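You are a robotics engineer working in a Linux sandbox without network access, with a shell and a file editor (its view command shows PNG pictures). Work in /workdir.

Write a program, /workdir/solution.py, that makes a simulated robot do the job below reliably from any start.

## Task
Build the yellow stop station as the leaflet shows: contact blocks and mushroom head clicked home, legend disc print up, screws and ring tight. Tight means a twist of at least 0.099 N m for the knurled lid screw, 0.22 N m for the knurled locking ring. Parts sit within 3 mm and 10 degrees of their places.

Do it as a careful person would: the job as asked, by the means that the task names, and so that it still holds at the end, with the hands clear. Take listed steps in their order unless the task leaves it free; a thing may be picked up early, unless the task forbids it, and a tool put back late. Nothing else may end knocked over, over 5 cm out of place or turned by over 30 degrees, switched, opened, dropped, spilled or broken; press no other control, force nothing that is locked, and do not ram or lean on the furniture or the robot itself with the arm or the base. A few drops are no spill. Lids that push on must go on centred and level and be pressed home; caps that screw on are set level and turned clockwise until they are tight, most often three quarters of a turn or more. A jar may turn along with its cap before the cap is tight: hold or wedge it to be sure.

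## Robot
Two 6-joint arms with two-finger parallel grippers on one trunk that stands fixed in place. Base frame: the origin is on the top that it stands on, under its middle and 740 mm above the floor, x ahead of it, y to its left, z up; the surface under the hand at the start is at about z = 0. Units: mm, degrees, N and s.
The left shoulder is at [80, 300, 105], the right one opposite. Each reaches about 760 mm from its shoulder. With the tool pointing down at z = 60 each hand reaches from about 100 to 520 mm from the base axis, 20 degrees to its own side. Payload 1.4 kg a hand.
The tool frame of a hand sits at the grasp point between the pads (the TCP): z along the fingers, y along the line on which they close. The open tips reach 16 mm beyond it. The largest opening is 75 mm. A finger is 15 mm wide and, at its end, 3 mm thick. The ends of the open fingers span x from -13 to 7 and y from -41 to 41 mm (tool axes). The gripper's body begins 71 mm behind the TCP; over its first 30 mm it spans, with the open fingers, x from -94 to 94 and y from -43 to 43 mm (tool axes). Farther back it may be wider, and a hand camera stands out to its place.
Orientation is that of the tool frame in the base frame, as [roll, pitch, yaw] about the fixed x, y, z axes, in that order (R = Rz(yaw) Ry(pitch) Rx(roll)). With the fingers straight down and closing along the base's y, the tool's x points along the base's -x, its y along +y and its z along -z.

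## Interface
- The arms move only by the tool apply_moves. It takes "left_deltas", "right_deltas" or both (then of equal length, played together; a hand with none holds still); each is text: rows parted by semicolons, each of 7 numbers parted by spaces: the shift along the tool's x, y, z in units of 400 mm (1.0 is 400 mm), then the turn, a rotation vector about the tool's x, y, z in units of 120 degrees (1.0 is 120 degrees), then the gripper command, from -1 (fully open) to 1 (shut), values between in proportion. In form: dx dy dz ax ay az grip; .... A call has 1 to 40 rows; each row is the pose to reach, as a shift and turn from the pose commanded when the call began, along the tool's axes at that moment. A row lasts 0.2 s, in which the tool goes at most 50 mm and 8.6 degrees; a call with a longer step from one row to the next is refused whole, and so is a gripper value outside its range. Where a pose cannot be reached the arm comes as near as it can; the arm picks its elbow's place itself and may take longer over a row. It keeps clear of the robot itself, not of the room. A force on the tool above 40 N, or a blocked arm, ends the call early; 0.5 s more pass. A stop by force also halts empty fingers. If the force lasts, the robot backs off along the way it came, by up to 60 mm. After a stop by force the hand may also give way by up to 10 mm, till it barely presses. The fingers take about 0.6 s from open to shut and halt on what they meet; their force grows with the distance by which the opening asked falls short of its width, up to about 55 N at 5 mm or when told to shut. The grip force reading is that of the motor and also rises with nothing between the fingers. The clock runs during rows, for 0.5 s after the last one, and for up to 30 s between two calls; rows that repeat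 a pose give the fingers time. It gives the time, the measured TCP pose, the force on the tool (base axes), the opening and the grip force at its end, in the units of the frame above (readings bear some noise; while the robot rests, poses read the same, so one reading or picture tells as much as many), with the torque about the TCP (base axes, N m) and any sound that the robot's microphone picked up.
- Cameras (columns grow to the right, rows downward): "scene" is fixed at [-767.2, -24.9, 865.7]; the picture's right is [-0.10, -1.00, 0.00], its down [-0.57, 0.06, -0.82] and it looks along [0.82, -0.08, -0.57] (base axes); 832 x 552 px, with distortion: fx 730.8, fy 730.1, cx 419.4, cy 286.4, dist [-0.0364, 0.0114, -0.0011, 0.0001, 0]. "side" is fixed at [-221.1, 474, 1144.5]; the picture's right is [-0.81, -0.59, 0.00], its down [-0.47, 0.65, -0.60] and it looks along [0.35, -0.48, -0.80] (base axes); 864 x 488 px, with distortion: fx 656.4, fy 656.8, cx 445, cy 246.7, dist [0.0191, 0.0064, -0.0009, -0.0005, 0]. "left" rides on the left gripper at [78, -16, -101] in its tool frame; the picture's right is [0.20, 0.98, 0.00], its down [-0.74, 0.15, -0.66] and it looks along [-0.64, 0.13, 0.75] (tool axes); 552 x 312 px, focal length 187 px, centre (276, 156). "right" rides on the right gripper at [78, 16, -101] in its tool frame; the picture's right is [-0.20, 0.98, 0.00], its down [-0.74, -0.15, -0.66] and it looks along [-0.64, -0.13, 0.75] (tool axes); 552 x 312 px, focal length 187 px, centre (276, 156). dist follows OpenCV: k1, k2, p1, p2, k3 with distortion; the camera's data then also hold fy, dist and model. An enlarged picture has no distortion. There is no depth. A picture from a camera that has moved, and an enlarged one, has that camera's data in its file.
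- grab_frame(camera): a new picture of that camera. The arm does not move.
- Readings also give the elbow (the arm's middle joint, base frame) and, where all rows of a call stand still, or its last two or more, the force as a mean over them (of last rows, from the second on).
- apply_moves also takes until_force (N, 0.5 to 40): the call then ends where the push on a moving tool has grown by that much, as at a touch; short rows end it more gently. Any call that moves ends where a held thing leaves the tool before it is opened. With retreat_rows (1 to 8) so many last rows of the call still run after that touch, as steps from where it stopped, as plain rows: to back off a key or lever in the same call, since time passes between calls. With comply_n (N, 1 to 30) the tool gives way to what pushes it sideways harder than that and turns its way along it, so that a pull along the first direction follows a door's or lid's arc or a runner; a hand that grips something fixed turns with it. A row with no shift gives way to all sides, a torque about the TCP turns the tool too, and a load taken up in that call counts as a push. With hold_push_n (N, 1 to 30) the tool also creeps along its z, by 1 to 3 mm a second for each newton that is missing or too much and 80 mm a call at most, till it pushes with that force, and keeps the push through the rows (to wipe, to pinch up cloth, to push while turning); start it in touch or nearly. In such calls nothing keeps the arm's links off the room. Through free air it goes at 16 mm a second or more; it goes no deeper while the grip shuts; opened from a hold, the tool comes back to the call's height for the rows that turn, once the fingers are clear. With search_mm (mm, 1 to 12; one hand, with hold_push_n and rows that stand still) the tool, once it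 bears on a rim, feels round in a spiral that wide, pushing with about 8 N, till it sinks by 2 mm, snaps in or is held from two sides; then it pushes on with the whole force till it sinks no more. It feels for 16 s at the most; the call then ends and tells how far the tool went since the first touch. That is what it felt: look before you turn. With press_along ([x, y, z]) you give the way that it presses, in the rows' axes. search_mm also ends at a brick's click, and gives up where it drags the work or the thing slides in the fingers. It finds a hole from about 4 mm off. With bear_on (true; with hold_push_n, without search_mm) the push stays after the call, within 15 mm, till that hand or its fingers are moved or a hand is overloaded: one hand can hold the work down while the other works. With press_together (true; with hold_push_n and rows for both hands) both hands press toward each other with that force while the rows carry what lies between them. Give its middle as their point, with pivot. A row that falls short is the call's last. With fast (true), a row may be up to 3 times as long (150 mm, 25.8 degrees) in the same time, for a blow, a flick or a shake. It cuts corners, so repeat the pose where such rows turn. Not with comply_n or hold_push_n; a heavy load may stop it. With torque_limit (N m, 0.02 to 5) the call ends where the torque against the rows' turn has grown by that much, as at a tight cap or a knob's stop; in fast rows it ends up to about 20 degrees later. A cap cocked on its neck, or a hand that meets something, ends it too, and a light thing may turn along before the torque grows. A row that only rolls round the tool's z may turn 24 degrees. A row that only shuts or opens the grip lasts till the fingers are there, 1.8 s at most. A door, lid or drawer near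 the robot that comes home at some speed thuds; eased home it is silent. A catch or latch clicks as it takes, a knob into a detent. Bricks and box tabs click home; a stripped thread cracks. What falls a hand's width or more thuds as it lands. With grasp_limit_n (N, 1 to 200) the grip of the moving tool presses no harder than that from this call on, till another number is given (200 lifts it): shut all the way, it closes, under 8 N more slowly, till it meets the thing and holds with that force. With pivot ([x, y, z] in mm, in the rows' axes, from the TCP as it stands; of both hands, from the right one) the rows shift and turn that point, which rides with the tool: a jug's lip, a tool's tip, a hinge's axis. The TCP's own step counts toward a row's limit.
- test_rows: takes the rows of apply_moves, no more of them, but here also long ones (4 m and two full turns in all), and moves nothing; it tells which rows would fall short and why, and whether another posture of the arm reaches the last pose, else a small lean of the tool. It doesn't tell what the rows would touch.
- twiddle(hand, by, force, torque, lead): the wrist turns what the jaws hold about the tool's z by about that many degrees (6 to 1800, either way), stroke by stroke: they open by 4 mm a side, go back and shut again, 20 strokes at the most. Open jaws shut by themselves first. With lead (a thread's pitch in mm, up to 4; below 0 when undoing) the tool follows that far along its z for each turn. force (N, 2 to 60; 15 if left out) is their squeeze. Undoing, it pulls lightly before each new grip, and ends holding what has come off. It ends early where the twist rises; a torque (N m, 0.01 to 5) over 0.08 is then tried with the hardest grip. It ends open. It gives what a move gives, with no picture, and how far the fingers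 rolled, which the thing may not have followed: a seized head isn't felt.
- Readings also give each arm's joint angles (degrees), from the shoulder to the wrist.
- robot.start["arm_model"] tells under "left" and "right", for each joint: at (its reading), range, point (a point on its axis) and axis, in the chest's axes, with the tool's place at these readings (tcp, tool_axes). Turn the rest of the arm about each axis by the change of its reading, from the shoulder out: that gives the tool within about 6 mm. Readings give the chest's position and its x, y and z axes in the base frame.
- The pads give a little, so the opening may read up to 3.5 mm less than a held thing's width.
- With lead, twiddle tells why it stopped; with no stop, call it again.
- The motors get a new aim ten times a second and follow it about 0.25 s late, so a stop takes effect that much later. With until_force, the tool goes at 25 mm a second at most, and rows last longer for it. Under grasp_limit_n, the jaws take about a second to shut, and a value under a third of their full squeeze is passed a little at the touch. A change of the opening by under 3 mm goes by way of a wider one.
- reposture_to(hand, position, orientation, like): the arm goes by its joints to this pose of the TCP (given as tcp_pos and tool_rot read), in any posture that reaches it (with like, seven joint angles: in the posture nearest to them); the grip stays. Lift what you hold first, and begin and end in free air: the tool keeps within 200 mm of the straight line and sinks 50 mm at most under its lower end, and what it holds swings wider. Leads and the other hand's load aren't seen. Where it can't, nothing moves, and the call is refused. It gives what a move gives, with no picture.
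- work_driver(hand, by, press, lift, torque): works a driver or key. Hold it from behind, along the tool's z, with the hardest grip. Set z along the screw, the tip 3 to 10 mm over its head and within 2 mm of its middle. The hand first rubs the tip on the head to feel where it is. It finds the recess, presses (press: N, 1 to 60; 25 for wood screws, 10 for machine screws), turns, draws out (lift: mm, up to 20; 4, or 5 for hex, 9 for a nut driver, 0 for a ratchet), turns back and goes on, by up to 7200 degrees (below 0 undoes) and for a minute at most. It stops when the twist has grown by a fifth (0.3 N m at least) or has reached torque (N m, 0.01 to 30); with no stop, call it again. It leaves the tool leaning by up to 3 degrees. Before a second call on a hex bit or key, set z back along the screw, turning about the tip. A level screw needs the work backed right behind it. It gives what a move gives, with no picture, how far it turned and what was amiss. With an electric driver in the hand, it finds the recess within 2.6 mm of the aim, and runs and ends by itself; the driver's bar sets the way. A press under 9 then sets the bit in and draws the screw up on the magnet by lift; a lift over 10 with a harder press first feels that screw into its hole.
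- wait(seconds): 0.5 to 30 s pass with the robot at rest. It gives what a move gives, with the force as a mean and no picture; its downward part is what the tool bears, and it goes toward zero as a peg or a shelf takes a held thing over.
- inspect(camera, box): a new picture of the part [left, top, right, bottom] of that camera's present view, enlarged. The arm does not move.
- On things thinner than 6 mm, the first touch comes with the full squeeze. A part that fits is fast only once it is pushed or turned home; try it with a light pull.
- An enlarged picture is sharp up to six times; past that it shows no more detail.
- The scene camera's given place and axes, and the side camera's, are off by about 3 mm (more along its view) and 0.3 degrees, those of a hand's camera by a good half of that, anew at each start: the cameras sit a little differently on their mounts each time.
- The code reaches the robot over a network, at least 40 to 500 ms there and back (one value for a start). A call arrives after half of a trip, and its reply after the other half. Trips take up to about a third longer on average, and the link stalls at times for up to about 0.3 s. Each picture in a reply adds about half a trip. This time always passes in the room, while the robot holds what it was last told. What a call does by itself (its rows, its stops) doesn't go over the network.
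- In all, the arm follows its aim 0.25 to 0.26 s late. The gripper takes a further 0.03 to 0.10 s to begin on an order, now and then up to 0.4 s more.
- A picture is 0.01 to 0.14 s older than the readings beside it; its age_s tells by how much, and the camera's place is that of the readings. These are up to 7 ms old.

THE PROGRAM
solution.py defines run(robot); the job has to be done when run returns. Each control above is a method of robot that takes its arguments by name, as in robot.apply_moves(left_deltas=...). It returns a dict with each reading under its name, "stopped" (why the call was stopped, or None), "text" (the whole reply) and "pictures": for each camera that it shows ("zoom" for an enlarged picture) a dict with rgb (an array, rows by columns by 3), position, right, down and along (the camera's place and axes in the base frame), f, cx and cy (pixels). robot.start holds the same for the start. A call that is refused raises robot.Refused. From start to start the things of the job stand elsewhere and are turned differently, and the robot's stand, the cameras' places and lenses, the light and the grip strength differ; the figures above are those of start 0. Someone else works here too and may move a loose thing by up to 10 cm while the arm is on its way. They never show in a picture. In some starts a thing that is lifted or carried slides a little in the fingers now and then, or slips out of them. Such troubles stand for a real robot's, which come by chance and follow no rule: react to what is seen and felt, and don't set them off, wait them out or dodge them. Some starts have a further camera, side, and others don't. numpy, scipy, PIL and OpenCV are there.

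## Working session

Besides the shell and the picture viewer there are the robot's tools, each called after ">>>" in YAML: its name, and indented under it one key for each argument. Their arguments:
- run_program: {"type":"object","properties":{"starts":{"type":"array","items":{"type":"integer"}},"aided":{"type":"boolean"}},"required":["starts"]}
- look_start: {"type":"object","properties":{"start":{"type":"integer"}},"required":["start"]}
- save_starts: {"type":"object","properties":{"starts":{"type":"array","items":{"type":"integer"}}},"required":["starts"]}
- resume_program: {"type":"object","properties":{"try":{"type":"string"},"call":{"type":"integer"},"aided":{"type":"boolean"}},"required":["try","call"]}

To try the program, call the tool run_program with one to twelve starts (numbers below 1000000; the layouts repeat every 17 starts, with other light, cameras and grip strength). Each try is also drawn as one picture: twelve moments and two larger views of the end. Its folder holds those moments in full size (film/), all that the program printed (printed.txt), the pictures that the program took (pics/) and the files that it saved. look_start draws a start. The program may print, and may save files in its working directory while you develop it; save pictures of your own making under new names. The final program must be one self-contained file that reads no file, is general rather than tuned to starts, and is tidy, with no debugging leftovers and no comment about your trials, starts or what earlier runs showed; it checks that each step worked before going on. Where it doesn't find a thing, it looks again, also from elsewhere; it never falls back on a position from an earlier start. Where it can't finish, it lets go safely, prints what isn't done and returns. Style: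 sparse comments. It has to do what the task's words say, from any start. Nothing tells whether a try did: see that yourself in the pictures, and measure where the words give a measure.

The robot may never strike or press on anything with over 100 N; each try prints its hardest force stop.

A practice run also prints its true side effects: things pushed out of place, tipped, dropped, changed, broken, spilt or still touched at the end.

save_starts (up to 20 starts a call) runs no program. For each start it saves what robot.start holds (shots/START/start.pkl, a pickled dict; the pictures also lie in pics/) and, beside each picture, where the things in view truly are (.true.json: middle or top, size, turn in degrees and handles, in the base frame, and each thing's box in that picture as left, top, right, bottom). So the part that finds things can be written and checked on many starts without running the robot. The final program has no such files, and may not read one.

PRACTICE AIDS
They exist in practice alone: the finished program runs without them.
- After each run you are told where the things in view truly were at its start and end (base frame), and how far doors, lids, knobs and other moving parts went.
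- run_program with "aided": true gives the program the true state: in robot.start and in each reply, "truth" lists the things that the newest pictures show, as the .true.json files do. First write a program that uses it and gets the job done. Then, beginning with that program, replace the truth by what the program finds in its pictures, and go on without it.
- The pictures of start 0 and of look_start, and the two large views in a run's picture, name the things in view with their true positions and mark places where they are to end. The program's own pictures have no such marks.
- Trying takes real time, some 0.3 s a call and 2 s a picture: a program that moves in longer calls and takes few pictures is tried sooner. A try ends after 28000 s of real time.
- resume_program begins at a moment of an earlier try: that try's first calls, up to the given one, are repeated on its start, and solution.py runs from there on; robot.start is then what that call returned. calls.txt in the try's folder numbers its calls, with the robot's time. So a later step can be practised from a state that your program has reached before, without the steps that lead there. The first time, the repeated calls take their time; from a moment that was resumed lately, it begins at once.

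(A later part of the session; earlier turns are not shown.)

```bash
cd /workdir; cat src/a_geometry.py src/b_shapes.py src/c_vision.py src/d_world.py
```

```text
"""Assembles the stop station: contact blocks, grommets, lid, screws, legend disc, ring and mushroom head.

Parts are located by fitting their outlines to pictures. Every fit also refines one Kalman filter that holds the
parts' poses together with the errors of the arms and cameras. Units are mm, degrees and N.
"""
import collections
import contextlib
import functools
import itertools
import re

import cv2
import numpy as np
from scipy.spatial import ConvexHull
from scipy.spatial.transform import Rotation

# ---------------------------------------------------------------------------------------------- geometry

inv, norm = np.linalg.inv, np.linalg.norm


def turn(axis, degrees):
    a, i = np.radians(degrees), "xyz".index(axis)
    j, k = (i + 1) % 3, (i + 2) % 3
    M = np.zeros(np.shape(a) + (4, 4))
    M[..., i, i] = M[..., 3, 3] = 1
    M[..., j, j] = M[..., k, k] = np.cos(a)
    M[..., k, j], M[..., j, k] = np.sin(a), -np.sin(a)
    return M


def shift(x=0.0, y=0.0, z=0.0):
    M = np.tile(np.eye(4), np.broadcast(x, y, z).shape + (1, 1))
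    M[..., 0, 3], M[..., 1, 3], M[..., 2, 3] = x, y, z
    return M


def frame(axes, origin):
    return np.r_[np.c_[axes, origin], [[0, 0, 0, 1]]]


def twist(x):
    return frame(Rotation.from_rotvec(x[3:], degrees=True).as_matrix(), x[:3])


def untwist(M):
    return np.r_[M[:3, 3], Rotation.from_matrix(M[:3, :3]).as_rotvec(degrees=True)]


def adjoint(M):
    A = np.kron(np.eye(2), M[:3, :3])
    A[:3, 3:] = np.radians(np.cross(M[:3, 3], M[:3, :3].T).T)
    return A


def move(M, points):
    return np.asarray(points) @ np.swapaxes(M[..., :3, :3], -1, -2) + M[..., None, :3, 3]


def blend(a, b, share):
    return a @ twist(share * untwist(inv(a) @ b))


def spread(pose, across, up, tilt, yaw):
    """Covariance, in a pose's own axes, of errors that are given about the vertical."""
    R = np.kron(np.eye(2), pose[:3, :3])
    return R.T @ np.diag(np.square([across, across, up, tilt, tilt, yaw])) @ R


SHOULDER = {"left": np.array([60.0, 300, 105]), "right": np.array([60.0, -300, 105])}
LOWEST, HIGHEST = np.array([-148.0, -88, 2, -88, 2, -118]), np.array([148.0, 118, 175, 88, 178, 118])
JOINT_AXES = np.array([[0, 0, 1], [0, 1, 0], [0, 1, 0], [0, 1, 0], [0, 0, -1], [1, 0, 0]])
FLANGE = turn("y", 90) @ shift(44, 0, 166.2)


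def links(side, q):
    """The frames of the six joints and of the tool."""
    q = np.moveaxis(q, -1, 0)
    steps = [shift(*SHOULDER[side]) @ turn("z", q[0]), shift(20) @ turn("y", q[1]),
             shift(z=264) @ turn("y", q[2] - 90), shift(245, 0, 60) @ turn("y", q[3]),
             shift(74) @ turn("z", 90 - q[4]), turn("x", q[5]), FLANGE]
    return np.stack(list(itertools.accumulate(steps, np.matmul)), -3)


def forward(side, q):
    return links(side, q)[..., 6, :, :]


def inverse(side, pose):
    """Joint angles for tool poses; nan where they are out of reach."""
    wrist = pose @ inv(FLANGE)
    x, y, z = np.moveaxis(wrist[..., :3, 3] - SHOULDER[side], -1, 0)
    swing = np.degrees(np.arctan2(y, x))
    L = turn("z", -swing) @ wrist
    aside = np.degrees(np.arcsin(np.clip(L[..., 1, 0], -1, 1)))
    pitch = (np.degrees(np.arctan2(-L[..., 2, 0], L[..., 0, 0])) + 90) % 360 - 90
    roll = np.degrees(np.arctan2(-L[..., 1, 2], L[..., 1, 1]))
    out, up = np.hypot(x, y) - 20 - 74 * np.cos(np.radians(pitch)), z + 74 * np.sin(np.radians(pitch))
    span, fore = np.hypot(out, up), np.hypot(245, 60)
    with np.errstate(invalid="ignore"):
        shoulder = np.degrees(np.arctan2(out, up) - np.arccos((span**2 + 264**2 - fore**2) / (2 * span * 264)))
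        elbow = 180 - np.degrees(np.arccos((264**2 + fore**2 - span**2) / (2 * 264 * fore)) - np.arctan2(60, 245))
    return np.stack([swing, shoulder, elbow, pitch + 90 - shoulder - elbow, 90 - aside, roll], -1)


def jacobian(side, q, pose):
    """How a frame carried by the tool shifts and turns, in its own axes, per degree of each joint."""
    return np.stack([adjoint(inv(pose) @ F)[:, 3:] @ a for F, a in zip(links(side, q), JOINT_AXES)], 1)
# ---------------------------------------------------------------------------------------------- shapes

COLOURS = dict(table=(120, 138, 155), black=(20, 20, 20), white=(165, 160, 150), steel=(125, 121, 118),
               red=(160, 28, 28), green=(20, 95, 50), yellow=(200, 135, 2), brass=(130, 90, 15), rubber=(66, 66, 67),
               lemon=(170, 150, 10), finger=(45, 45, 45), grey=(95, 95, 98), hole=(25, 18, 8), shade=(70, 68, 64),
               unknown=(0, 0, 0))
MATERIAL = {name: i for i, name in enumerate(COLOURS)}


class Solid:
    """The convex hull of some points. weight and crease tell how far its outline and its folds can be trusted."""

    def __init__(self, points, material, weight=1.0, crease=0.0):
        self.points = np.array(points, float).reshape(-1, 3)
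        self.material, self.weight, self.crease = material, weight, crease
        hull = ConvexHull(self.points)
        planes, face = np.unique(hull.equations.round(5) + 0.0, axis=0, return_inverse=True)
        self.normals, self.offsets, face = planes[:, :3], -planes[:, 3], face.ravel()
        edges = np.concatenate([np.c_[hull.simplices[:, k - 1], hull.simplices[:, k - 2], face,
                                      face[hull.neighbors[:, k]]] for k in range(3)])
        self.edges = edges[edges[:, 2] < edges[:, 3]]

    def moved(self, pose, weight=1.0):
        return Solid(move(pose, self.points), self.material, self.weight * weight, self.crease)


def outline_at(z, x0, x1, y0, y1, cut=0.0):
    corners = itertools.product(((x0, 1), (x1, -1)), ((y0, 1), (y1, -1)))
    return [p for (x, i), (y, j) in corners for p in ((x + i * cut, y, z), (x, y + j * cut, z))]


def box(x0, x1, y0, y1, z0, z1, material, cut=0.0, **trust):
    return Solid([outline_at(z, x0, x1, y0, y1, cut) for z in (z0, z1)], material, **trust)


def lathe(profile, material, at=np.eye(4), sides=24, **trust):
    a, grow = np.arange(sides) * 2 * np.pi / sides, 1 + (np.pi / sides)**2 / 3
    rings = [np.c_[grow * r * np.cos(a), grow * r * np.sin(a), np.full(sides, z)] for r, z in profile]
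    return Solid(move(at, rings), material, **trust)


def cylinder(radius, z0, z1, material, at=np.eye(4), sides=24, **trust):
    return lathe([(radius, z0), (radius, z1)], material, at, sides, **trust)


class Model:
    def __init__(self, solids):
        self.solids = solids
        first = np.cumsum([(0, 0)] + [(len(s.points), len(s.normals)) for s in solids], 0)
        self.points, self.firsts = np.concatenate([s.points for s in solids]), first[1:-1, 0]
        self.normals = np.concatenate([s.normals for s in solids])
        self.offsets = np.concatenate([s.offsets for s in solids])
        self.edges = np.concatenate([s.edges + k.repeat(2) for s, k in zip(solids, first)])
        self.owner = np.repeat(np.arange(len(solids)), [len(s.edges) for s in solids])
        self.centres = np.array([s.points.mean(0) for s in solids])
        self.radii = np.array([norm(s.points - c, axis=1).max() for s, c in zip(solids, self.centres)])
        self.material = np.array([MATERIAL[s.material] for s in solids])
        self.weight, self.crease = np.array([(s.weight, s.crease) for s in solids]).T
        self.sharp = np.repeat(self.weight > 0, [len(s.points) for s in solids])
        self.middle = (self.points[self.sharp].min(0) + self.points[self.sharp].max(0)) / 2
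        self.size = norm(self.points - self.middle, axis=1).max()

    def cast(self, pose, rays):
        """Depth, solid and face normal that each camera ray meets first."""
        eye, ways = inv(pose)[:3, 3], np.asarray(rays) @ pose[:3, :3]
        depth, solid, normal = np.full(len(rays), np.inf), np.full(len(rays), -1), np.zeros((len(rays), 3))
        centres = self.centres - eye
        near = (centres**2).sum(1) - (ways @ centres.T)**2 / (ways**2).sum(1)[:, None] < self.radii**2
        for i in np.flatnonzero(near.any(0)):
            s, k = self.solids[i], np.flatnonzero(near[:, i])
            slope = ways[k] @ s.normals.T
            t = (s.offsets - s.normals @ eye) / np.where(slope == 0, 1e-12, slope)
            entries = np.where(slope < 0, t, -np.inf)
            entry = entries.max(1)
            hit = (entry > 0) & (entry < np.where(slope >= 0, t, np.inf).min(1)) & (entry < depth[k] - 1e-4)
            depth[k[hit]], solid[k[hit]], normal[k[hit]] = entry[hit], i, s.normals[entries.argmax(1)[hit]]
        return depth, solid, normal


def base_solids():
    solids = [box(-70, 70, -60, 60, 0, 10, "steel", 6, weight=0), box(-36, 36, -35, 35, 10, 13.2, "black", weight=0)]
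    ribs = [((-26.3, 26.3, 17.2, 20.25), (-27.2, 27.2, 18.5, 21.15)),
            ((23.15, 26.3, -20.25, 20.25), (24.45, 27.2, -21.15, 21.15)),
            ((6.15, 10.85, -19.2, 19.2), (7.45, 9.55, -18.2, 18.2))]
    for foot, top in ribs:
        solids += [box(*foot, 13.2, 18.8, "shade", weight=0.3),
                   Solid([outline_at(18.8, *foot), outline_at(20, *top)], "white")]
    solids += [box(-37, 37, 33.2, 36, 10, 42, "black"), box(34.2, 37, -8.3, 8.3, 10, 24, "black")]
    for s in (1, -1):
        solids += [box(34.2, 37, s * 8.3, s * 33.2, 10, 42, "black"),
                   lathe([(5.25, 13), (5.25, 46.3), (4.2, 47.3)], "black", shift(28, s * 27), 12)]
    return solids + [s.moved(turn("z", 180)) for s in solids[2:]]


def block_solids(colour):
    body = [outline_at(z, -5.82 + b, 5.82 - b, -16.82 + b, 16.82 - b) for z, b in ((0, 0), (38.7, 0), (39.8, 1.1))]
    return [Solid(body, colour), box(-2.6, 2.6, -4, 4, 39.8, 43.2, "white")] + [
        cylinder(2.9, 39.8, 40.2, "steel", shift(y=y), 12) for y in (11.5, -11.5)]


def grommet_solids():
    boss = shift(z=9.6) @ turn("y", 90)
    half = [box(1.9, 4.9, -10.5, 10.5, 0, 18.8, "rubber", crease=0.4),
            lathe([(6, 4.9), (6, 6.75), (5.2, 7.55)], "rubber", boss, 16), cylinder(2.8, 6.5, 7.56, "black", boss, 12)]
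    return [box(-1.9, 1.9, -7.7, 7.7, 1.9, 18.8, "rubber", crease=0.4)] + half + [s.moved(turn("z", 180)) for s in half]


def lid_solids():
    return [box(-37, 37, -35.95, 35.95, 0, 33.95, "yellow", 1.85),
            lathe([(10.3, 33.95), (10.3, 47.3), (9.3, 48.3)], "black"),
            lathe([(5, 48.3), (5, 58.5), (4, 59.5)], "white", sides=16)] + [
        cylinder(2.1, 33, 33.96, "hole", shift(s * 28, s * 27), 12, weight=1.2) for s in (1, -1)]


def screw_solids():
    return [cylinder(7.7, 0, 13.65, "brass"), cylinder(1.7, -33.55, 0, "brass", sides=12)]


def disc_solids():
    return [cylinder(28.3, 0, 2, "lemon", sides=40), cylinder(11.1, 1, 2.01, "unknown", sides=32, weight=0.5)]


def ring_solids():
    return [cylinder(15.65, 0, 9.9, "table", sides=32, crease=0.3), cylinder(15.65, 9.9, 9.95, "steel", sides=32),
            cylinder(11.6, 9, 9.96, "table", sides=32, weight=0.25)]


def head_solids():
    return [lathe([(18.7, 10.2), (19.1, 11.2), (19.1, 17.7), (15, 21.5)], "red", sides=32),
            cylinder(11.2, 0, 10.2, "red")]


def holder_solids():
    return [box(-80, 80, -20, 20, 0, 18, "grey", 4, crease=0.5)] + [
        cylinder(2.6, 17, 18.01, "black", shift(x), 12) for x in (-65, -25)]


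@functools.lru_cache(8)
def finger_model(gap):
    sections = [[(6, 0, 12.3), (6.1, 2.75, 12.3), (-6.1, 1.5, 12.3), (-6.1, 0, 12.3)],
                [(6, 0.65, -13.6), (5.95, 7.4, -13.6), (-28, 3.6, -13.6), (-28, 0.6, -13.6)],
                [(6, 3.7, -55), (6.5, 24.2, -55), (-73, 11, -55), (-73, 5, -55)]]
    sections = np.array(sections) + [0, gap / 2, 0]
    fingers = [Solid(sections[k:k + 2] * [1, s, 1], "finger") for k in (0, 1) for s in (1, -1)]
    return Model(fingers + [box(-94, 10, -62, 62, -95, -55, "finger", weight=0)])
# ---------------------------------------------------------------------------------------------- outline fitting


def features(rgb):
    """Log brightness and two colour opponents, which shadows leave nearly unchanged."""
    r, g, b = np.moveaxis(np.asarray(rgb, np.float32), -1, 0)
    total = r + g + b + 60
    return np.stack([np.log(0.3 * r + 0.59 * g + 0.11 * b + 15), 4 * (r - g) / total, 2 * (r + g - 2 * b) / total], -1)


def expected_contrasts():
    f = features(list(COLOURS.values()))
    steps = f[:, None] - f[None]
    steps[..., 0] = np.sign(steps[..., 0]) * np.maximum(abs(steps[..., 0]) - 0.3, 0)
    return steps


CONTRAST = expected_contrasts()


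def picture_pose(picture):
    axes = Rotation.from_matrix(np.c_[picture["right"], picture["down"], picture["along"]]).as_matrix()
    return frame(axes, picture["position"])


class View:
    def __init__(self, picture):
        self.rgb, self.focal = picture["rgb"], picture["f"]
        self.centre, self.size = np.array([picture["cx"], picture["cy"]]) - 0.5, np.array(self.rgb.shape[1::-1])
        self.features = cv2.GaussianBlur(features(self.rgb), (0, 0), 0.7)

    def project(self, points):
        return points[..., :2] / np.maximum(points[..., 2:], 1) * self.focal + self.centre

    def rays(self, pixels):
        return np.c_[(np.asarray(pixels) - self.centre) / self.focal, np.ones(len(pixels))]

    def sample(self, pixels):
        u, v = np.moveaxis(pixels.astype(np.float32), -1, 0)
        return cv2.remap(self.features, u, v, cv2.INTER_LINEAR, borderMode=cv2.BORDER_REPLICATE)

    def sample_at(self, points, image, outside):
        """An image's values where a table of points appears."""
        u, v = np.moveaxis(np.clip(self.project(points), -9, 9999).astype(np.float32), -1, 0)
        return cv2.remap(image, u, v, cv2.INTER_LINEAR, borderValue=(outside,) * 4)


class Outline:
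    """Points on the edges of a model that a view should show, each with the contrast to expect there."""

    def __init__(self, view, model, pose, others, spacing):
        self.view, edges, owner = view, model.edges, model.owner
        facing = model.normals @ inv(pose)[:3, 3] > model.offsets
        a, b = facing[edges[:, 2]], facing[edges[:, 3]]
        sharp = (model.normals[edges[:, 2]] * model.normals[edges[:, 3]]).sum(1) < 0.6
        corners = move(pose, model.points)
        e = np.flatnonzero(((a != b) | (a & b & sharp & (model.crease[owner] > 0))) & (model.weight[owner] > 0)
                           & (corners[edges[:, :2], 2].min(1) > 20))
        along = view.project(corners[edges[e, 1]]) - view.project(corners[edges[e, 0]])
        length = np.minimum(norm(along, axis=1), 2000) + 1e-9
        marks = np.arange(spacing / 2, length.sum(), spacing)
        k = np.searchsorted(np.cumsum(length), marks)
        rest, e = ((np.cumsum(length)[k] - marks) / length[k])[:, None], e[k]
        points, solid = model.points[edges[e, 0]] * rest + model.points[edges[e, 1]] * (1 - rest), owner[e]
        pixels, normals = view.project(move(pose, points)), along[k, ::-1] * [1, -1] / norm(along[k], axis=1)[:, None]
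        normals *= np.sign(((pixels - view.project(move(pose, model.centres))[solid]) * normals).sum(1))[:, None]

        rays = view.rays(np.r_[pixels - 1.2 * normals, pixels + 1.2 * normals])
        depth, hit, face = model.cast(pose, rays)
        material = np.where(hit < 0, MATERIAL["table"], model.material[hit])
        for other, other_pose in others:
            other_depth, other_hit, _ = other.cast(other_pose, rays)
            nearer = other_depth < depth
            depth[nearer], hit[nearer], material[nearer] = other_depth[nearer], -1, other.material[other_hit[nearer]]
        (inner, outer), depth, face = material.reshape(2, -1), np.minimum(depth, 1e6).reshape(2, -1), np.split(face, 2)
        shown = (hit[:len(e)] == solid) & (depth[1] > move(pose, points)[:, 2] - 2.5)
        shown &= ((pixels > 3) & (pixels < view.size - 4)).all(1)
        folded = ((face[0] * face[1]).sum(1) < 0.6) | (abs(depth[0] - depth[1]) > 2.5)
        free = (inner == outer) | (inner == MATERIAL["unknown"]) | (outer == MATERIAL["unknown"])
        contrast = CONTRAST[outer, inner]
        size = norm(contrast, axis=1)
        weight = model.weight[solid] * np.where(inner == outer, model.crease[solid] * folded,
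                                                np.where(free, 0.6, np.minimum(size / 0.4, 1)))
        k = shown & (weight > 0.05)
        self.points, self.normals, self.weight, self.free = points[k], normals[k], weight[k], free[k]
        self.contrast = contrast[k] / (size[k, None] + 1e-9)
        self.level = np.where(self.free, 0.03, np.clip(0.05 * size[k], 0.022, 0.07))

    def pixels(self, pose):
        return self.view.project(move(pose, self.points))

    def response(self, gradient):
        signed = np.maximum((gradient * self.contrast[:, None]).sum(2), 0)
        return np.where(self.free[:, None], norm(gradient, axis=2), signed) / self.level[:, None]

    def best_slide(self, pose, reach):
        """The pose slid across the picture, by up to reach pixels, to where the edges match best."""
        step = max(2.0, reach / 18)
        grid = np.arange(-np.ceil(reach / step), np.ceil(reach / step) + 1) * step
        slides = np.stack(np.meshgrid(grid, grid), -1).reshape(-1, 2)
        at, out = self.pixels(pose)[:, None] + slides, 0.75 * step * self.normals[:, None]
        r = self.response((self.view.sample(at + out) - self.view.sample(at - out)) / 3)
        score = self.weight @ (r * r / (1 + r * r)) * (1 - 0.15 * (slides**2).sum(1) / reach**2)
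        return shift(*slides[score.argmax()] * move(pose, self.points)[:, 2].mean() / self.view.focal) @ pose

    def find_edges(self, pose, reach):
        pixels, steps = self.pixels(pose), np.arange(-reach - 1.0, reach + 2)
        profile = self.view.sample(pixels[:, None] + steps[:, None] * self.normals[:, None])
        r = self.response((profile[:, 2:] - profile[:, :-2]) / 2)
        a, b, c = r[:, :-2], r[:, 1:-1], r[:, 2:]
        peaks = np.where((b > a) & (b >= c) & (b > 0.4), b, 0)
        k = np.argsort(-peaks, 1)[:, :4]
        a, b, c, height = (np.take_along_axis(x, k, 1) for x in (a, b, c, peaks))
        fine = np.clip((a - c) / (2 * np.minimum(a - 2 * b + c, -1e-6)), -0.5, 0.5)
        self.found = (pixels * self.normals).sum(1)[:, None] + steps[2:-2][k] + fine
        self.strength = height**2 / (1 + height**2) * np.sqrt(height / (height[:, :1] + 1e-9))

    def misses(self, pose):
        return self.found - (self.pixels(pose) * self.normals).sum(1)[:, None]

    def pull(self, pose, sigma):
        """Information matrix and vector of the found edges, for a twist of the model in its own axes."""
        miss, X = self.misses(pose), move(pose, self.points)
        share = self.strength * np.exp(-0.5 * (miss / sigma)**2)
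        total = share.sum(1)
        weight = self.weight * total / (total + 0.15) / (4 * sigma**2)
        slide = np.c_[self.normals, -(self.normals * X[:, :2]).sum(1) / X[:, 2]] * (self.view.focal / X[:, 2:])
        J = np.c_[slide @ pose[:3, :3], np.radians(np.cross(self.points, slide @ pose[:3, :3]))]
        return J.T @ (J * weight[:, None]), J.T @ (weight * (share * miss).sum(1) / (total + 1e-12))

    def support(self, pose):
        matched = (self.strength * np.exp(-0.5 * (self.misses(pose) / 1.5)**4)).max(1)
        return float(matched @ self.weight / self.weight.sum())


class Fit:
    """A model's pose in a view, from a guess and its covariance. support is the share of its outline found.
    blur is how many mm larger or smaller than its model the thing may look."""

    def __init__(self, view, model, guess, covariance, others=(), start=None, blur=0.2):
        self.guess, self.pose = guess, guess if start is None else start
        self.support = self.length = self.surprise = 0.0
        self.covariance, precision = covariance, inv(covariance)
        middle = guess @ shift(*model.middle)
        ray, scale = middle[:3, 3] @ guess[:3, :3], view.focal / max(middle[2, 3], 20)
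        bias = np.diag(np.square([0.1, 0.1, 0.1, 0.3, 0.3, 0.3]))
        bias[:3, :3] += np.outer(ray, ray) * (blur / min(model.size, 50))**2
        across = np.eye(2, 3) @ (np.eye(3) - np.outer(middle[:3, 3], [0, 0, 1]) / middle[2, 3]) @ guess[:3, :3]
        across = across @ adjoint(shift(*-model.middle))[:3]
        reach = 3 * scale * np.sqrt(np.linalg.eigvalsh(across @ covariance @ across.T)[-1])
        for sigma in ([None] if reach > 5 and start is None else []) + [4, 2.5, 1.5, 0.8]:
            self.outline = Outline(view, model, self.pose, others, 4.0 if sigma else 6.0)
            if len(self.outline.points) < 8:
                return
            if sigma is None:
                self.pose = self.outline.best_slide(self.pose, reach)
                continue
            self.outline.find_edges(self.pose, int(2.5 * sigma + 2))
            for _ in range(4):
                H, g = self.outline.pull(self.pose, sigma)
                temper = inv(np.eye(6) + H @ bias)
                self.covariance = inv(temper @ H + precision)
                back = untwist(inv(self.pose) @ guess)
                self.pose = self.pose @ twist(self.covariance @ (temper @ g + precision @ back))
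        self.support, self.length = self.outline.support(self.pose), 4 * self.outline.weight.sum() / scale
        error = untwist(inv(guess) @ self.pose)
        self.surprise = np.sqrt(error @ precision @ error)
# ---------------------------------------------------------------------------------------------- the estimate


class Trouble(Exception):
    """A step did not go as planned and may be tried again."""


class Missing(Trouble):
    """A thing was not found from any viewpoint."""


class Belief:
    """One Gaussian over all unknown offsets and twists."""

    def __init__(self):
        self.mean, self.covariance = np.zeros(0), np.zeros((0, 0))

    def add(self, sigmas):
        index = len(self.mean) + np.arange(len(sigmas))
        self.mean, self.covariance = np.pad(self.mean, (0, len(sigmas))), np.pad(self.covariance, (0, len(sigmas)))
        self.covariance[index, index] = np.square(sigmas)
        return index

    def fade(self, index, keep, covariance):
        self.mean[index] *= keep
        self.covariance[index] *= keep
        self.covariance[:, index] *= keep
        self.covariance[np.ix_(index, index)] += (1 - keep**2) * covariance

    def widen(self, index, covariance):
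        self.covariance[np.ix_(index, index)] += covariance

    def matrix(self, terms):
        J = np.zeros((6, len(self.mean)))
        for index, block in terms:
            J[:, index] += block
        return J

    def predict(self, terms):
        J = self.matrix(terms)
        return J @ self.covariance @ J.T + 1e-4 * np.eye(6)

    def observe(self, row, miss, sigma):
        pull = self.covariance @ row
        self.mean += pull * miss / (row @ pull + sigma**2)
        self.covariance -= np.outer(pull, pull) / (row @ pull + sigma**2)

    def update(self, terms, fit):
        before = self.predict(terms)
        gain = self.covariance @ self.matrix(terms).T @ inv(before)
        self.mean += gain @ untwist(inv(fit.guess) @ fit.pose)
        self.covariance -= gain @ (before - fit.covariance) @ gain.T
        self.covariance = (self.covariance + self.covariance.T) / 2


def between_pads(local, sigmas):
    """Covariance, in a held part's own axes, of errors that are given about the pads."""
    A = adjoint(inv(local) @ PADS)
    return A @ np.diag(np.square(sigmas)) @ A.T


class Thing:
    """fallen: it may lie any way up. askew: it doesn't rest squarely on the table."""

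    def __init__(self, belief, kind):
        self.belief, self.kind, self.model, self.bodies = belief, kind, kind.model, kind.bodies
        self.index, self.anchor, self.hand, self.last = belief.add(np.zeros(6)), None, None, None
        self.free = np.outer(*[[1, 1, 1, 1, 1, not kind.round]] * 2)
        self.fallen = self.askew = False

    def put(self, pose, covariance, hand=None, askew=False):
        self.anchor, self.hand, self.askew = pose, hand, askew
        self.belief.fade(self.index, 0, covariance * self.free)

    def loosen(self, covariance):
        self.belief.widen(self.index, covariance * self.free)

    def lose(self, fallen=False):
        self.last, self.anchor, self.hand = self.pose, None, None
        self.fallen |= fallen

    @property
    def lost(self):
        return self.anchor is None

    @property
    def leeway(self):
        """How it may have shifted unseen."""
        if self.hand:
            return self.free * between_pads(self.local, [2.5, 0.4, 2.5, 1.5, 7, 1.5])
        return self.free * (spread(self.pose, 3, 3, 8, 8) if self.askew else spread(self.pose, 4, 0.1, 0.1, 6))

    @property
    def local(self):
        """The pose in the hand that holds it, else in the base frame."""
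        self.anchor = self.anchor @ twist(self.belief.mean[self.index])
        self.belief.mean[self.index] = 0
        return self.anchor

    @property
    def pose(self):
        return self.hand.pose @ self.local if self.hand else self.local

    @property
    def middle(self):
        return move(self.pose, [self.model.middle])[0]


class Camera:
    """A fixed camera. Its true pose is the given one times a small unknown twist."""

    def __init__(self, world, name, sigmas=(3, 3, 8, 0.3, 0.3, 0.3)):
        self.world, self.belief, self.name = world, world.belief, name
        picture = world.robot.start["pictures"][name]
        self.given, self.whole, self.mount = picture_pose(picture), View(picture), self.belief.add(sigmas)
        self.tone = None

    @property
    def eye(self):
        return self.given @ twist(self.belief.mean[self.mount])

    def terms(self, pose, hand=None):
        """How the unknowns act on where a thing at this pose appears."""
        return [(self.mount, -adjoint(inv(pose) @ self.eye))]

    def shoot(self, low=0, high=1e4):
        """A picture enlarged on a box of pixels."""
        size = self.whole.size
        span = size * np.clip(((high - low) / size).max(), 1 / 6, 1)
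        corner = np.clip((low + high - span) / 2, 0, size - span)
        reply = self.world.robot.inspect(camera=self.name, box=[int(round(v)) for v in (*corner, *(corner + span))])
        return View(reply["pictures"]["zoom"])

    def shoot_at(self, points, border):
        X = move(inv(self.eye), points)
        pixels, border = self.whole.project(X), border * self.whole.focal / max(X[:, 2].mean(), 50) + 4
        return self.shoot(np.maximum(pixels.min(0) - border, 0), np.minimum(pixels.max(0) + border, self.whole.size))

    def doubt(self, thing):
        """By how many mm a thing may appear beside where it is expected."""
        spread = self.belief.predict(self.terms(thing.pose, thing.hand) + [(thing.index, np.eye(6))])[:3, :3]
        ray = inv(thing.pose)[:3] @ self.eye[:, 3]
        return np.sqrt(np.trace(spread) - ray @ spread @ ray / (ray @ ray))

    def around(self, *things):
        """Models and poses in the view of all but these things."""
        others = [(t.model, t.pose) for t in self.world.known() if t not in things]
        others += [(finger_model(arm.gap), arm.pose) for arm in self.world.arms]
        return [(model, inv(self.eye) @ pose) for model, pose in others]

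    def behind(self, point, *things):
        """Where the ray through a point first meets the table or a thing other than these, and the material there."""
        eye = self.eye
        ray = move(inv(eye), [point])
        hits = [(eye[2, 3] / (eye[2, 3] - point[2]), "table")]
        for model, pose in self.around(*things):
            depth, solid, _ = model.cast(pose, ray)
            hits.append((depth[0], model.solids[solid[0]].material))
        depth, material = min(hits)
        return move(eye, depth * ray)[0], material

    def loosen(self):
        """Allows for a larger error in where the camera is."""

    def measure(self, view, thing, start=None):
        """Fits the thing in the view, allowing that it has shifted, and updates the belief if it is there."""
        terms, strict = self.terms(thing.pose, thing.hand) + [(thing.index, np.eye(6))], self.belief.covariance.copy()
        guess, others = inv(self.eye) @ thing.pose, self.around(thing)
        start, blur = None if start is None else inv(self.eye) @ start, 0.8 if thing.hand else 0.2
        fit = first = Fit(view, thing.model, guess, self.belief.predict(terms), others, start, blur)
        if fit.support < 0.8 or fit.surprise > 4:
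            thing.loosen(thing.leeway)
            if not thing.hand:
                self.loosen()
            loose = Fit(view, thing.model, guess, self.belief.predict(terms), others, start, blur)
            if loose.support > fit.support + (0.07 if fit.surprise < 4 else -0.02):
                fit = loose
        good = fit.support > thing.kind.least and fit.surprise < 6
        if fit is first or not good:
            self.belief.covariance = strict
        if good:
            self.belief.update(terms, fit)
        debug_fit(self, view, thing, fit, good, fit is not first)  #dbg
        return good

    def view_of(self, *things, border=8.0):
        return self.shoot_at(np.concatenate([move(t.pose, t.model.points[t.model.sharp]) for t in things]), border)

    def best_of(self, view, thing, poses, covariance, handicaps=0.0):
        """Of the fits from several poses the best one, as its support and its pose."""
        others = self.around(thing)
        fits = [Fit(view, thing.model, seen, covariance, others, seen) for seen in inv(self.eye) @ np.array(poses)]
        log("    best_of", thing.kind.name, np.array([fit.support for fit in fits]))  #dbg
        fit = fits[np.argmax(np.array([fit.support for fit in fits]) - handicaps)]
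        debug_fit(self, view, thing, fit, True)  #dbg
        return fit.support, self.eye @ fit.pose
```

```bash
cd /workdir; cat src/e_arm.py src/f_kinds.py
```

```text
# ---------------------------------------------------------------------------------------------- the arms

SLACK = np.array([0.33, 0.5, 0.62, 0.47, 0.48, 0.42])  # how far friction lets each joint lag its command
STIFFNESS = np.radians([80, 80, 80, 10, 10, 10])  # N m a degree
ROCK = SLACK * [1, 1, -1, 1, 1, 1]
DRIFT = np.diag(np.square([0.7, 0.7, 0.7, 0.18, 0.18, 0.18]))  # what the arm's model leaves unexplained
PLAY = np.square([[0.12]])


def eased(length):
    """Shares of a way, one a row, that start and end gently and never step more than 1 / length."""
    rows = int(np.ceil(length + 1.5 * np.sqrt(min(length, 4)) + 0.2))
    speed = np.minimum(np.minimum(np.arange(1, rows + 1), np.arange(rows, 0, -1)), 3.0)
    return np.cumsum(speed) / speed.sum()


class Arm(Camera):
    """An arm with its hand camera. Poses are true ones; joint angles are those that the motors read."""

    def __init__(self, world, side):
        super().__init__(world, side, (1.7, 1.7, 5, 0.2, 0.2, 0.2))
        self.offsets, self.stand = self.belief.add([1.5, 1.2, 1.5, 2.5, 2.5, 3.5]), self.belief.add([10, 8, 7])
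        self.sag, self.play, self.drift = self.belief.add([0.2]), self.belief.add([0.12]), self.belief.add(np.zeros(6))
        self.belief.fade(self.drift, 0, DRIFT)
        self.joints, self.grip, self.load, self.chances = None, -1.0, None, 0
        self.met = self.clicked = False
        self.read(world.robot.start)
        self.command = forward(side, self.joints)
        self.bracket = inv(self.command) @ self.given

    def read(self, reply):
        self.reply = reply
        axes = Rotation.from_euler("xyz", reply[self.name + "_tool_rot"], degrees=True).as_matrix()
        joints = inverse(self.name, frame(axes, reply[self.name + "_tcp_pos"]))
        if self.joints is not None:
            self.belief.fade(self.drift, np.exp(-abs(joints - self.joints).sum() / 60 - 0.02), DRIFT)
            self.belief.fade(self.play, 0.3, PLAY)
        self.joints, self.gap = joints, reply[self.name + "_finger_gap"]

    def errors(self, q):
        x = self.belief.mean
        return x[self.offsets] + x[self.play] * np.eye(6)[0] + x[self.sag] * self.lever(q)

    @staticmethod
    def lever(q):
        return np.sin(np.radians(q[..., 1:2])) * 2 * np.eye(6)[1]

    @property
    def cargo(self):
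        """Points all over the held part, in the tool frame."""
        return move(self.load.local, self.load.kind.balls) if self.load else ()

    def pose_at(self, q):
        x = self.belief.mean
        return shift(*x[self.stand]) @ forward(self.name, q + self.errors(q)) @ twist(x[self.drift])

    def joints_for(self, pose):
        x = self.belief.mean
        q = inverse(self.name, shift(*-x[self.stand]) @ pose @ inv(twist(x[self.drift])))
        return q - self.errors(q)

    @property
    def pose(self):
        return self.pose_at(self.joints)

    @property
    def eye(self):
        return self.pose @ self.bracket @ twist(self.belief.mean[self.mount])

    def terms(self, pose, hand=None):
        if hand is self:
            return super().terms(pose)
        J = -jacobian(self.name, self.joints + self.errors(self.joints),
                      shift(*-self.belief.mean[self.stand]) @ pose)
        return super().terms(pose) + [
            (self.offsets, J), (self.play, J[:, :1]), (self.sag, J @ self.lever(self.joints)[:, None]),
            (self.stand, -np.eye(6, 3) @ pose[:3, :3].T), (self.drift, -adjoint(inv(pose) @ self.pose))]

    def loosen(self):
        self.belief.widen(self.drift, 10 * DRIFT)

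    def find_fingers(self):
        """Measures how the camera sits on the hand."""
        model, terms = finger_model(self.gap), self.terms(self.pose, self)
        view = self.shoot_at(move(self.pose, [(6, s * self.gap / 2, z) for s in (1, -1) for z in (12, -25)]), 12)
        fit = Fit(view, model, inv(self.eye) @ self.pose, self.belief.predict(terms))
        debug_fit(self, view, None, fit, fit.support > 0.7)  #dbg
        if fit.support > 0.7:
            self.belief.update(terms, fit)
        return fit.support > 0.7

    def send(self, path, **options):
        """Commands joint angles, one set a row. Tells whether all rows were played."""
        if np.isnan(path).any():
            raise Trouble("a pose is out of reach")
        robot, gap = self.world.robot, untwist(inv(self.command) @ forward(self.name, path[0]))
        lead_in = int(max(norm(gap[:3]) / 40, norm(gap[3:]) / 7.5) / (3 if options.get("fast") else 1))
        path = np.r_[np.linspace(self.commanded, path[0], lead_in + 2)[1:-1], path]
        for k in range(0, len(path), 40):
            poses = forward(self.name, path[k:k + 40])
            rows = [np.r_[untwist(inv(self.command) @ M) / np.repeat([400, 120], 3), self.grip] for M in poses]
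            text = ";".join(" ".join(f"{v:.6f}" for v in row) for row in rows)
            try:
                self.read(robot.apply_moves(**{self.name + "_deltas": text}, **options))
            except robot.Refused as refusal:
                raise Trouble(f"a move was refused: {refusal}") from refusal
            text = self.reply["text"]
            self.clicked |= bool(re.search(r"heard:.*(snap|click)", text))
            self.world.popped |= bool(re.search(r"heard:.*pop", text))
            played = not self.reply["stopped"] and "out of reach" not in text
            self.command = poses[-1] if played else forward(self.name, self.joints)
            debug_send(self, played)  #dbg
            if self.load and (self.gap < 1 or "left the tool" in text):
                thing, self.load = self.load, None
                thing.lose(fallen=True)
                raise Trouble(f"the {thing.kind.name} slipped out of the fingers")
            if not played:
                return False
        return True

    @property
    def commanded(self):
        return inverse(self.name, self.command)

    def rows_along(self, path, speed=1.0):
        """Rows along densely spaced joint angles, each joint commanded ahead by its friction."""
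        poses = forward(self.name, path)
        steps = np.maximum(norm(np.diff(poses[:, :3, 3], axis=0), axis=1) / 38,
                           norm(np.diff(poses[:, :3, :3], axis=0), axis=(1, 2)) / 0.15)
        way = np.r_[0, np.cumsum(np.maximum(steps, abs(np.diff(path, axis=0)).max(1) / 9) / speed + 1e-9)]
        rows = np.stack([np.interp(eased(way[-1]) * way[-1], way, angles) for angles in path.T], 1)
        return rows + SLACK * np.tanh(np.diff(rows, axis=0, prepend=path[:1]) / 0.05)

    def learn(self, goal):
        """Puts half of what a free move has missed down to sag, which later commands then make up for."""
        self.command = forward(self.name, self.commanded + 0.5 * np.clip(self.joints - goal, -2 * SLACK, 2 * SLACK))

    def line(self, start, end):
        path = self.joints_for(np.array([blend(start, end, share) for share in np.linspace(0, 1, 12)]))
        if np.isnan(path).any():
            raise Trouble("a pose is out of reach")
        return np.clip(path, LOWEST + 0.8, HIGHEST - 0.8)

    def glide(self, *poses, speed=0.4):
        """Moves the tool along straight lines through the poses."""
        lines = [self.line(a, b) for a, b in zip((self.pose,) + poses, poses)]
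        if self.send(np.concatenate([self.rows_along(line, speed) for line in lines])):
            self.learn(lines[-1][-1])

    def settle(self, pose, rows=12):
        """Rocks the joints about a nearby pose, less and less, so that friction leaves them in its middle."""
        goal = np.clip(self.joints_for(pose), LOWEST + 1, HIGHEST - 1)
        swing = np.linspace(1.7, 0.7, rows) * (-1)**np.arange(rows)
        if self.send(goal + np.r_[swing, 0][:, None] * ROCK):
            self.learn(goal)

    def travel(self, goal, gap=None):
        """Goes round whatever is in the way to a pose or to joint angles, with the fingers at a gap."""
        goal = self.joints_for(goal) if np.ndim(goal) == 2 else goal
        if np.isnan(goal).any():
            raise Trouble("a pose is out of reach")
        path = Space(self.world, self).route(np.clip(goal, LOWEST + 1, HIGHEST - 1), self.gap, self.cargo)
        if not self.send(self.rows_along(path, 0.7 if self.load else 1.0)):
            raise Trouble("the arm was stopped on its way")
        self.learn(path[-1])
        if gap is not None and not self.load:
            self.open(gap)

    def sink(self, pose, speed=12.0):
        """Moves slowly to a pose with rocking joints, so that what the hand holds can find its own way."""
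        path, rows = self.line(self.pose, pose), 4 + int(norm((pose - self.pose)[:3, 3]) / (0.2 * speed))
        shares = np.minimum(np.arange(1, rows + 1) / (rows - 3), 1)
        path = np.stack([np.interp(shares, np.linspace(0, 1, len(path)), angles) for angles in path.T], 1)
        path += 0.5 * SLACK * np.tanh((path[-1] - path[0]) / 0.3)
        return self.send(np.r_[path + 0.9 * (-1)**np.arange(rows)[:, None] * ROCK, path[-1:]])

    def lowest_tip(self, pose):
        return min(move(pose, list(itertools.product((6, -6), (self.gap / 2, -self.gap / 2), [TIP]))), key=lambda p: p[2])

    def feel_table(self, pose):
        """Touches the table under a pose with the fingertips, which tells how high the hand is."""
        for depth in (3, 6):
            self.sink(shift(z=-depth - self.lowest_tip(pose)[2]) @ pose)
            tip = self.lowest_tip(self.pose)
            log("  table", depth, tip[2])  #dbg
            if tip[2] > 1.5 - depth:
                return self.belief.observe(self.belief.matrix(self.terms(shift(*tip))[1:])[2], tip[2], 0.3)

    def lead(self, point, force):
        """How far the commands have to run ahead of the joints to press straight down on a point."""
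        J = jacobian(self.name, self.joints + self.errors(self.joints), shift(*point - self.belief.mean[self.stand]))
        return -force / 1000 * np.degrees(J[2]) / STIFFNESS

    def press(self, point, force):
        """Presses on a point that the tool already bears on, then lets up to a light push."""
        start, lead = self.commanded, self.lead(point, force)
        lead += SLACK * np.tanh(lead)
        shares = np.r_[np.linspace(0.12, 1, 8), 1, 1][:, None]
        self.send(np.clip(start + shares * (self.joints + lead - start), LOWEST, HIGHEST))
        log("  press", force, "F", self.reply.get(self.name + "_mean force"), "z %.1f" % self.pose[2, 3], sounds(self.reply))  #dbg
        self.send(np.linspace(self.commanded, self.joints + 0.3 * lead, 4)[1:])

    def open(self, gap):
        grip = float(np.clip(1 - gap / 37.5, -1, 1))
        if grip != self.grip:
            self.grip = grip
            self.send([self.commanded])

    def shut(self, force=200):
        self.grip = 1.0
        self.send([self.commanded], grasp_limit_n=force)
# ---------------------------------------------------------------------------------------------- kinds of things

TIP = 14.1  # how far the fingertips reach beyond the tool point
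PADS = shift(z=TIP - 3)
Body = collections.namedtuple("Body", "pose half corner ball")
# skew: how far the closing jaws can turn the part. give: how far the fingertips may stay short of the pose.
Grasp = collections.namedtuple("Grasp", "pose width cost skew give", defaults=(0, 0, 0))
Sign = collections.namedtuple("Sign", "colour material height radius")  # the patch that gives a thing away
LEAFLET_BOARD = shift(y=-96) @ turn("x", -30)
PEG = shift(45)  # where on the holder the disc lies
LEANS = (-35, -25, -12, 0, 12, 22, 32, 40, 46, 50)
ROUGH = 4.0  # the cost of a grasp that only serves to fetch or turn a part


def slab(x0, x1, y0, y1, z0, z1, corner=0.0, at=np.eye(4)):
    low, high = np.array([x0, y0, z0]), np.array([x1, y1, z1])
    return Body(at @ shift(*(low + high) / 2), (high - low) / 2, corner, 0)


def post(radius, z0, z1, at=np.eye(4)):
    return slab(-radius, radius, -radius, radius, z0, z1, radius, at)


def carried(bodies, pose):
    return [body._replace(pose=pose @ body.pose) for body in bodies]


def pinch(height, azimuth, lean):
    """A tool pose with the pads over the origin and their lowest corner at a height."""
    drop = 3 * np.cos(np.radians(lean)) + 6 * abs(np.sin(np.radians(lean)))
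    return shift(z=height + drop) @ turn("z", azimuth) @ turn("y", 180 - lean) @ inv(PADS)


def pinches(width, height, azimuths=(0,), rest=np.eye(4), leans=LEANS, **terms):
    return [Grasp(inv(rest) @ pinch(height, azimuth, lean), width, **terms) for azimuth in azimuths for lean in leans]


def rough(width, height, azimuths, rest=np.eye(4)):
    return pinches(width, height, azimuths, rest, (-40,) + LEANS, cost=ROUGH, skew=15, give=5)


def tipped(axis, degrees, centre, height):
    """A part turned about a point of its own axis, which then stands at a height over the origin."""
    return shift(z=height) @ turn(axis, degrees) @ shift(z=-centre)


class Kind:
    """fold: in how many turns about z it looks the same. rests: the ways in which it can lie, the usual one first.
    least: the share of its outline that a picture has to show."""

    def __init__(self, name, solids, bodies, sign=None, fold=1, grasps=(), rests=(np.eye(4),), least=0.58):
        self.name, self.model, self.bodies, self.grasps, self.rests = name, Model(solids), bodies, grasps, rests
        self.sign, self.least = sign, least
        self.turns, self.round = turn("z", np.arange(fold) * 360 / fold), fold > 2
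        balls = []
        for pose, half, corner, _ in bodies if grasps else []:
            grid = np.array(list(itertools.product(*(np.linspace(-h, h, 2 + int(h / 8)) for h in half))))
            grid[:, :2] *= np.minimum(1, (corner or 1e3) / (norm(grid[:, :2], axis=1, keepdims=True) + 1e-9))
            balls += list(move(pose, grid))
        self.balls = np.array(balls)

    def bottom(self, pose):
        return move(pose, self.model.points)[..., 2].min(-1)

    def yaws(self, rest, step):
        return turn("z", np.arange(0, 360 / len(self.turns) if abs(rest[2, 2]) > 0.99 else 360, step))

    def tumbles(self, floor):
        """Poses at all slants with the lowest point at a height."""
        poses = [turn("y", slant) @ turn("z", roll) for slant in np.arange(0, 181, 22.5)
                 for roll in range(0, 180 if slant % 180 and not self.round else 1, 30)]
        return [shift(z=floor - self.bottom(pose)) @ pose for pose in poses]


def block_kind(colour):
    flat, edgewise = tipped("y", 90, 20, 5.8), tipped("x", 90, 20, 16.8)
    grasps = pinches(33.6, 28) + pinches(33.6, 31, cost=0.4) + rough(11.6, 24, (90,))
    grasps += rough(33.6, 0.5, (0, 180), flat) + rough(11.6, 11, (90, 270), edgewise)
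    return Kind(colour + " block", block_solids(colour), [slab(-6, 6, -17, 17, 0, 40), slab(-3, 3, -4, 4, 40, 43.5)],
                Sign(colour, colour, 22, 14), 2, grasps, (np.eye(4), flat, edgewise))


def grommet_kind():
    flat, edgewise, inverted = tipped("y", 90, 9.6, 7.55), tipped("x", 90, 9.6, 10.5), tipped("y", 180, 9.6, 9.2)
    grasps = pinches(21, 10, skew=15) + rough(15, 4, (90,)) + rough(21, 1, (0, 180), flat)
    grasps += rough(15, 4, (90, 270), edgewise) + rough(21, 3, (0,), inverted) + rough(15, 3, (90,), inverted)
    return Kind("grommet", grommet_solids(), [slab(-7.5, 7.5, -10.5, 10.5, 0, 19)], Sign("drab", "rubber", 10, 9), 2,
                grasps, (np.eye(4), flat, edgewise, inverted))


def screw_kind():
    flat, inverted = tipped("y", 90, 6.8, 7.7), tipped("y", 180, 6.8, 6.85)
    grasps = pinches(15.4, 1, (0, 180), flat, skew=25, give=2.5) + rough(15.4, 1, (0,), inverted)
    grasps += pinches(3.4, 0, (0, 180), shift(28) @ flat, cost=ROUGH, skew=65, give=6.5)
    return Kind("screw", screw_solids(), [post(7.7, 0, 13.7), post(1.7, -33.6, 0)], Sign("yellow", "brass", 8, 8), 24,
                grasps, (flat, inverted))


def ring_kind():
    rim = tipped("y", 90, 5, 15.65)
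    grasps = pinches(31.3, 0.5) + rough(31.3, 9, (0, 180), rim) + rough(10, 20, (90, 270), rim)
    return Kind("ring", ring_solids(), [post(15.7, 0, 10)], Sign("grey", "steel", 10, 15), 24, grasps, (np.eye(4), rim), 0.45)


def head_kind():
    rim, inverted = tipped("y", 90, 14.5, 19.1), tipped("y", 180, 14.5, 7)
    grasps = pinches(38.2, 8) + rough(38.2, 12, (0, 180), rim) + rough(38.2, 0.5, (0,), inverted)
    return Kind("mushroom head", head_solids(), [post(11.2, 0, 10.2), post(19.1, 10.2, 21.5)], Sign("red", "red", 17, 17),
                24, grasps, (np.eye(4), rim, inverted))


def base_kind():
    half = [slab(-37, 37, 33.2, 36, 10, 42), slab(34.2, 37, -36, 36, 10, 42)]
    half += [post(5.3, 10, 47.5, shift(28, y)) for y in (27, -27)]
    return Kind("base", base_solids(), [slab(-70, 70, -60, 60, 0, 10)] + half + carried(half, turn("z", 180)),
                Sign("dark", "black", 30, 36), 2, least=0.5)


def leaflet_kind():
    bodies = [slab(-213, 213, -3, back, -100, up, at=LEAFLET_BOARD) for back, up in ((8, 306), (85, 250), (170, 175))]
    return Kind("leaflet", [box(-210, 210, 0, 3, 0, 303, "white").moved(LEAFLET_BOARD)], bodies)


RED_BLOCK, GREEN_BLOCK, GROMMET, SCREW = block_kind("red"), block_kind("green"), grommet_kind(), screw_kind()
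RING, HEAD, BASE, LEAFLET = ring_kind(), head_kind(), base_kind(), leaflet_kind()
LID = Kind("lid", lid_solids(), [slab(-37, 37, -36, 36, 0, 34), post(10.3, 34, 48.3), post(5, 48.3, 59.5)],
           Sign("yellow", "yellow", 25, 36), 2, pinches(20.6, 36.5, range(0, 180, 15)))
DISC = Kind("legend disc", disc_solids(), [post(28.3, 0, 2)], Sign("yellow", "lemon", 31, 25), 24,
            pinches(56.6, -3.5) + pinches(56.6, -0.5, cost=2, leans=(0, 12)), (shift(z=30), np.eye(4)))
HOLDER = Kind("holder", holder_solids(), [slab(-80, 80, -20, 20, 0, 18), post(16, 18, 35, PEG)], least=0.45)
```

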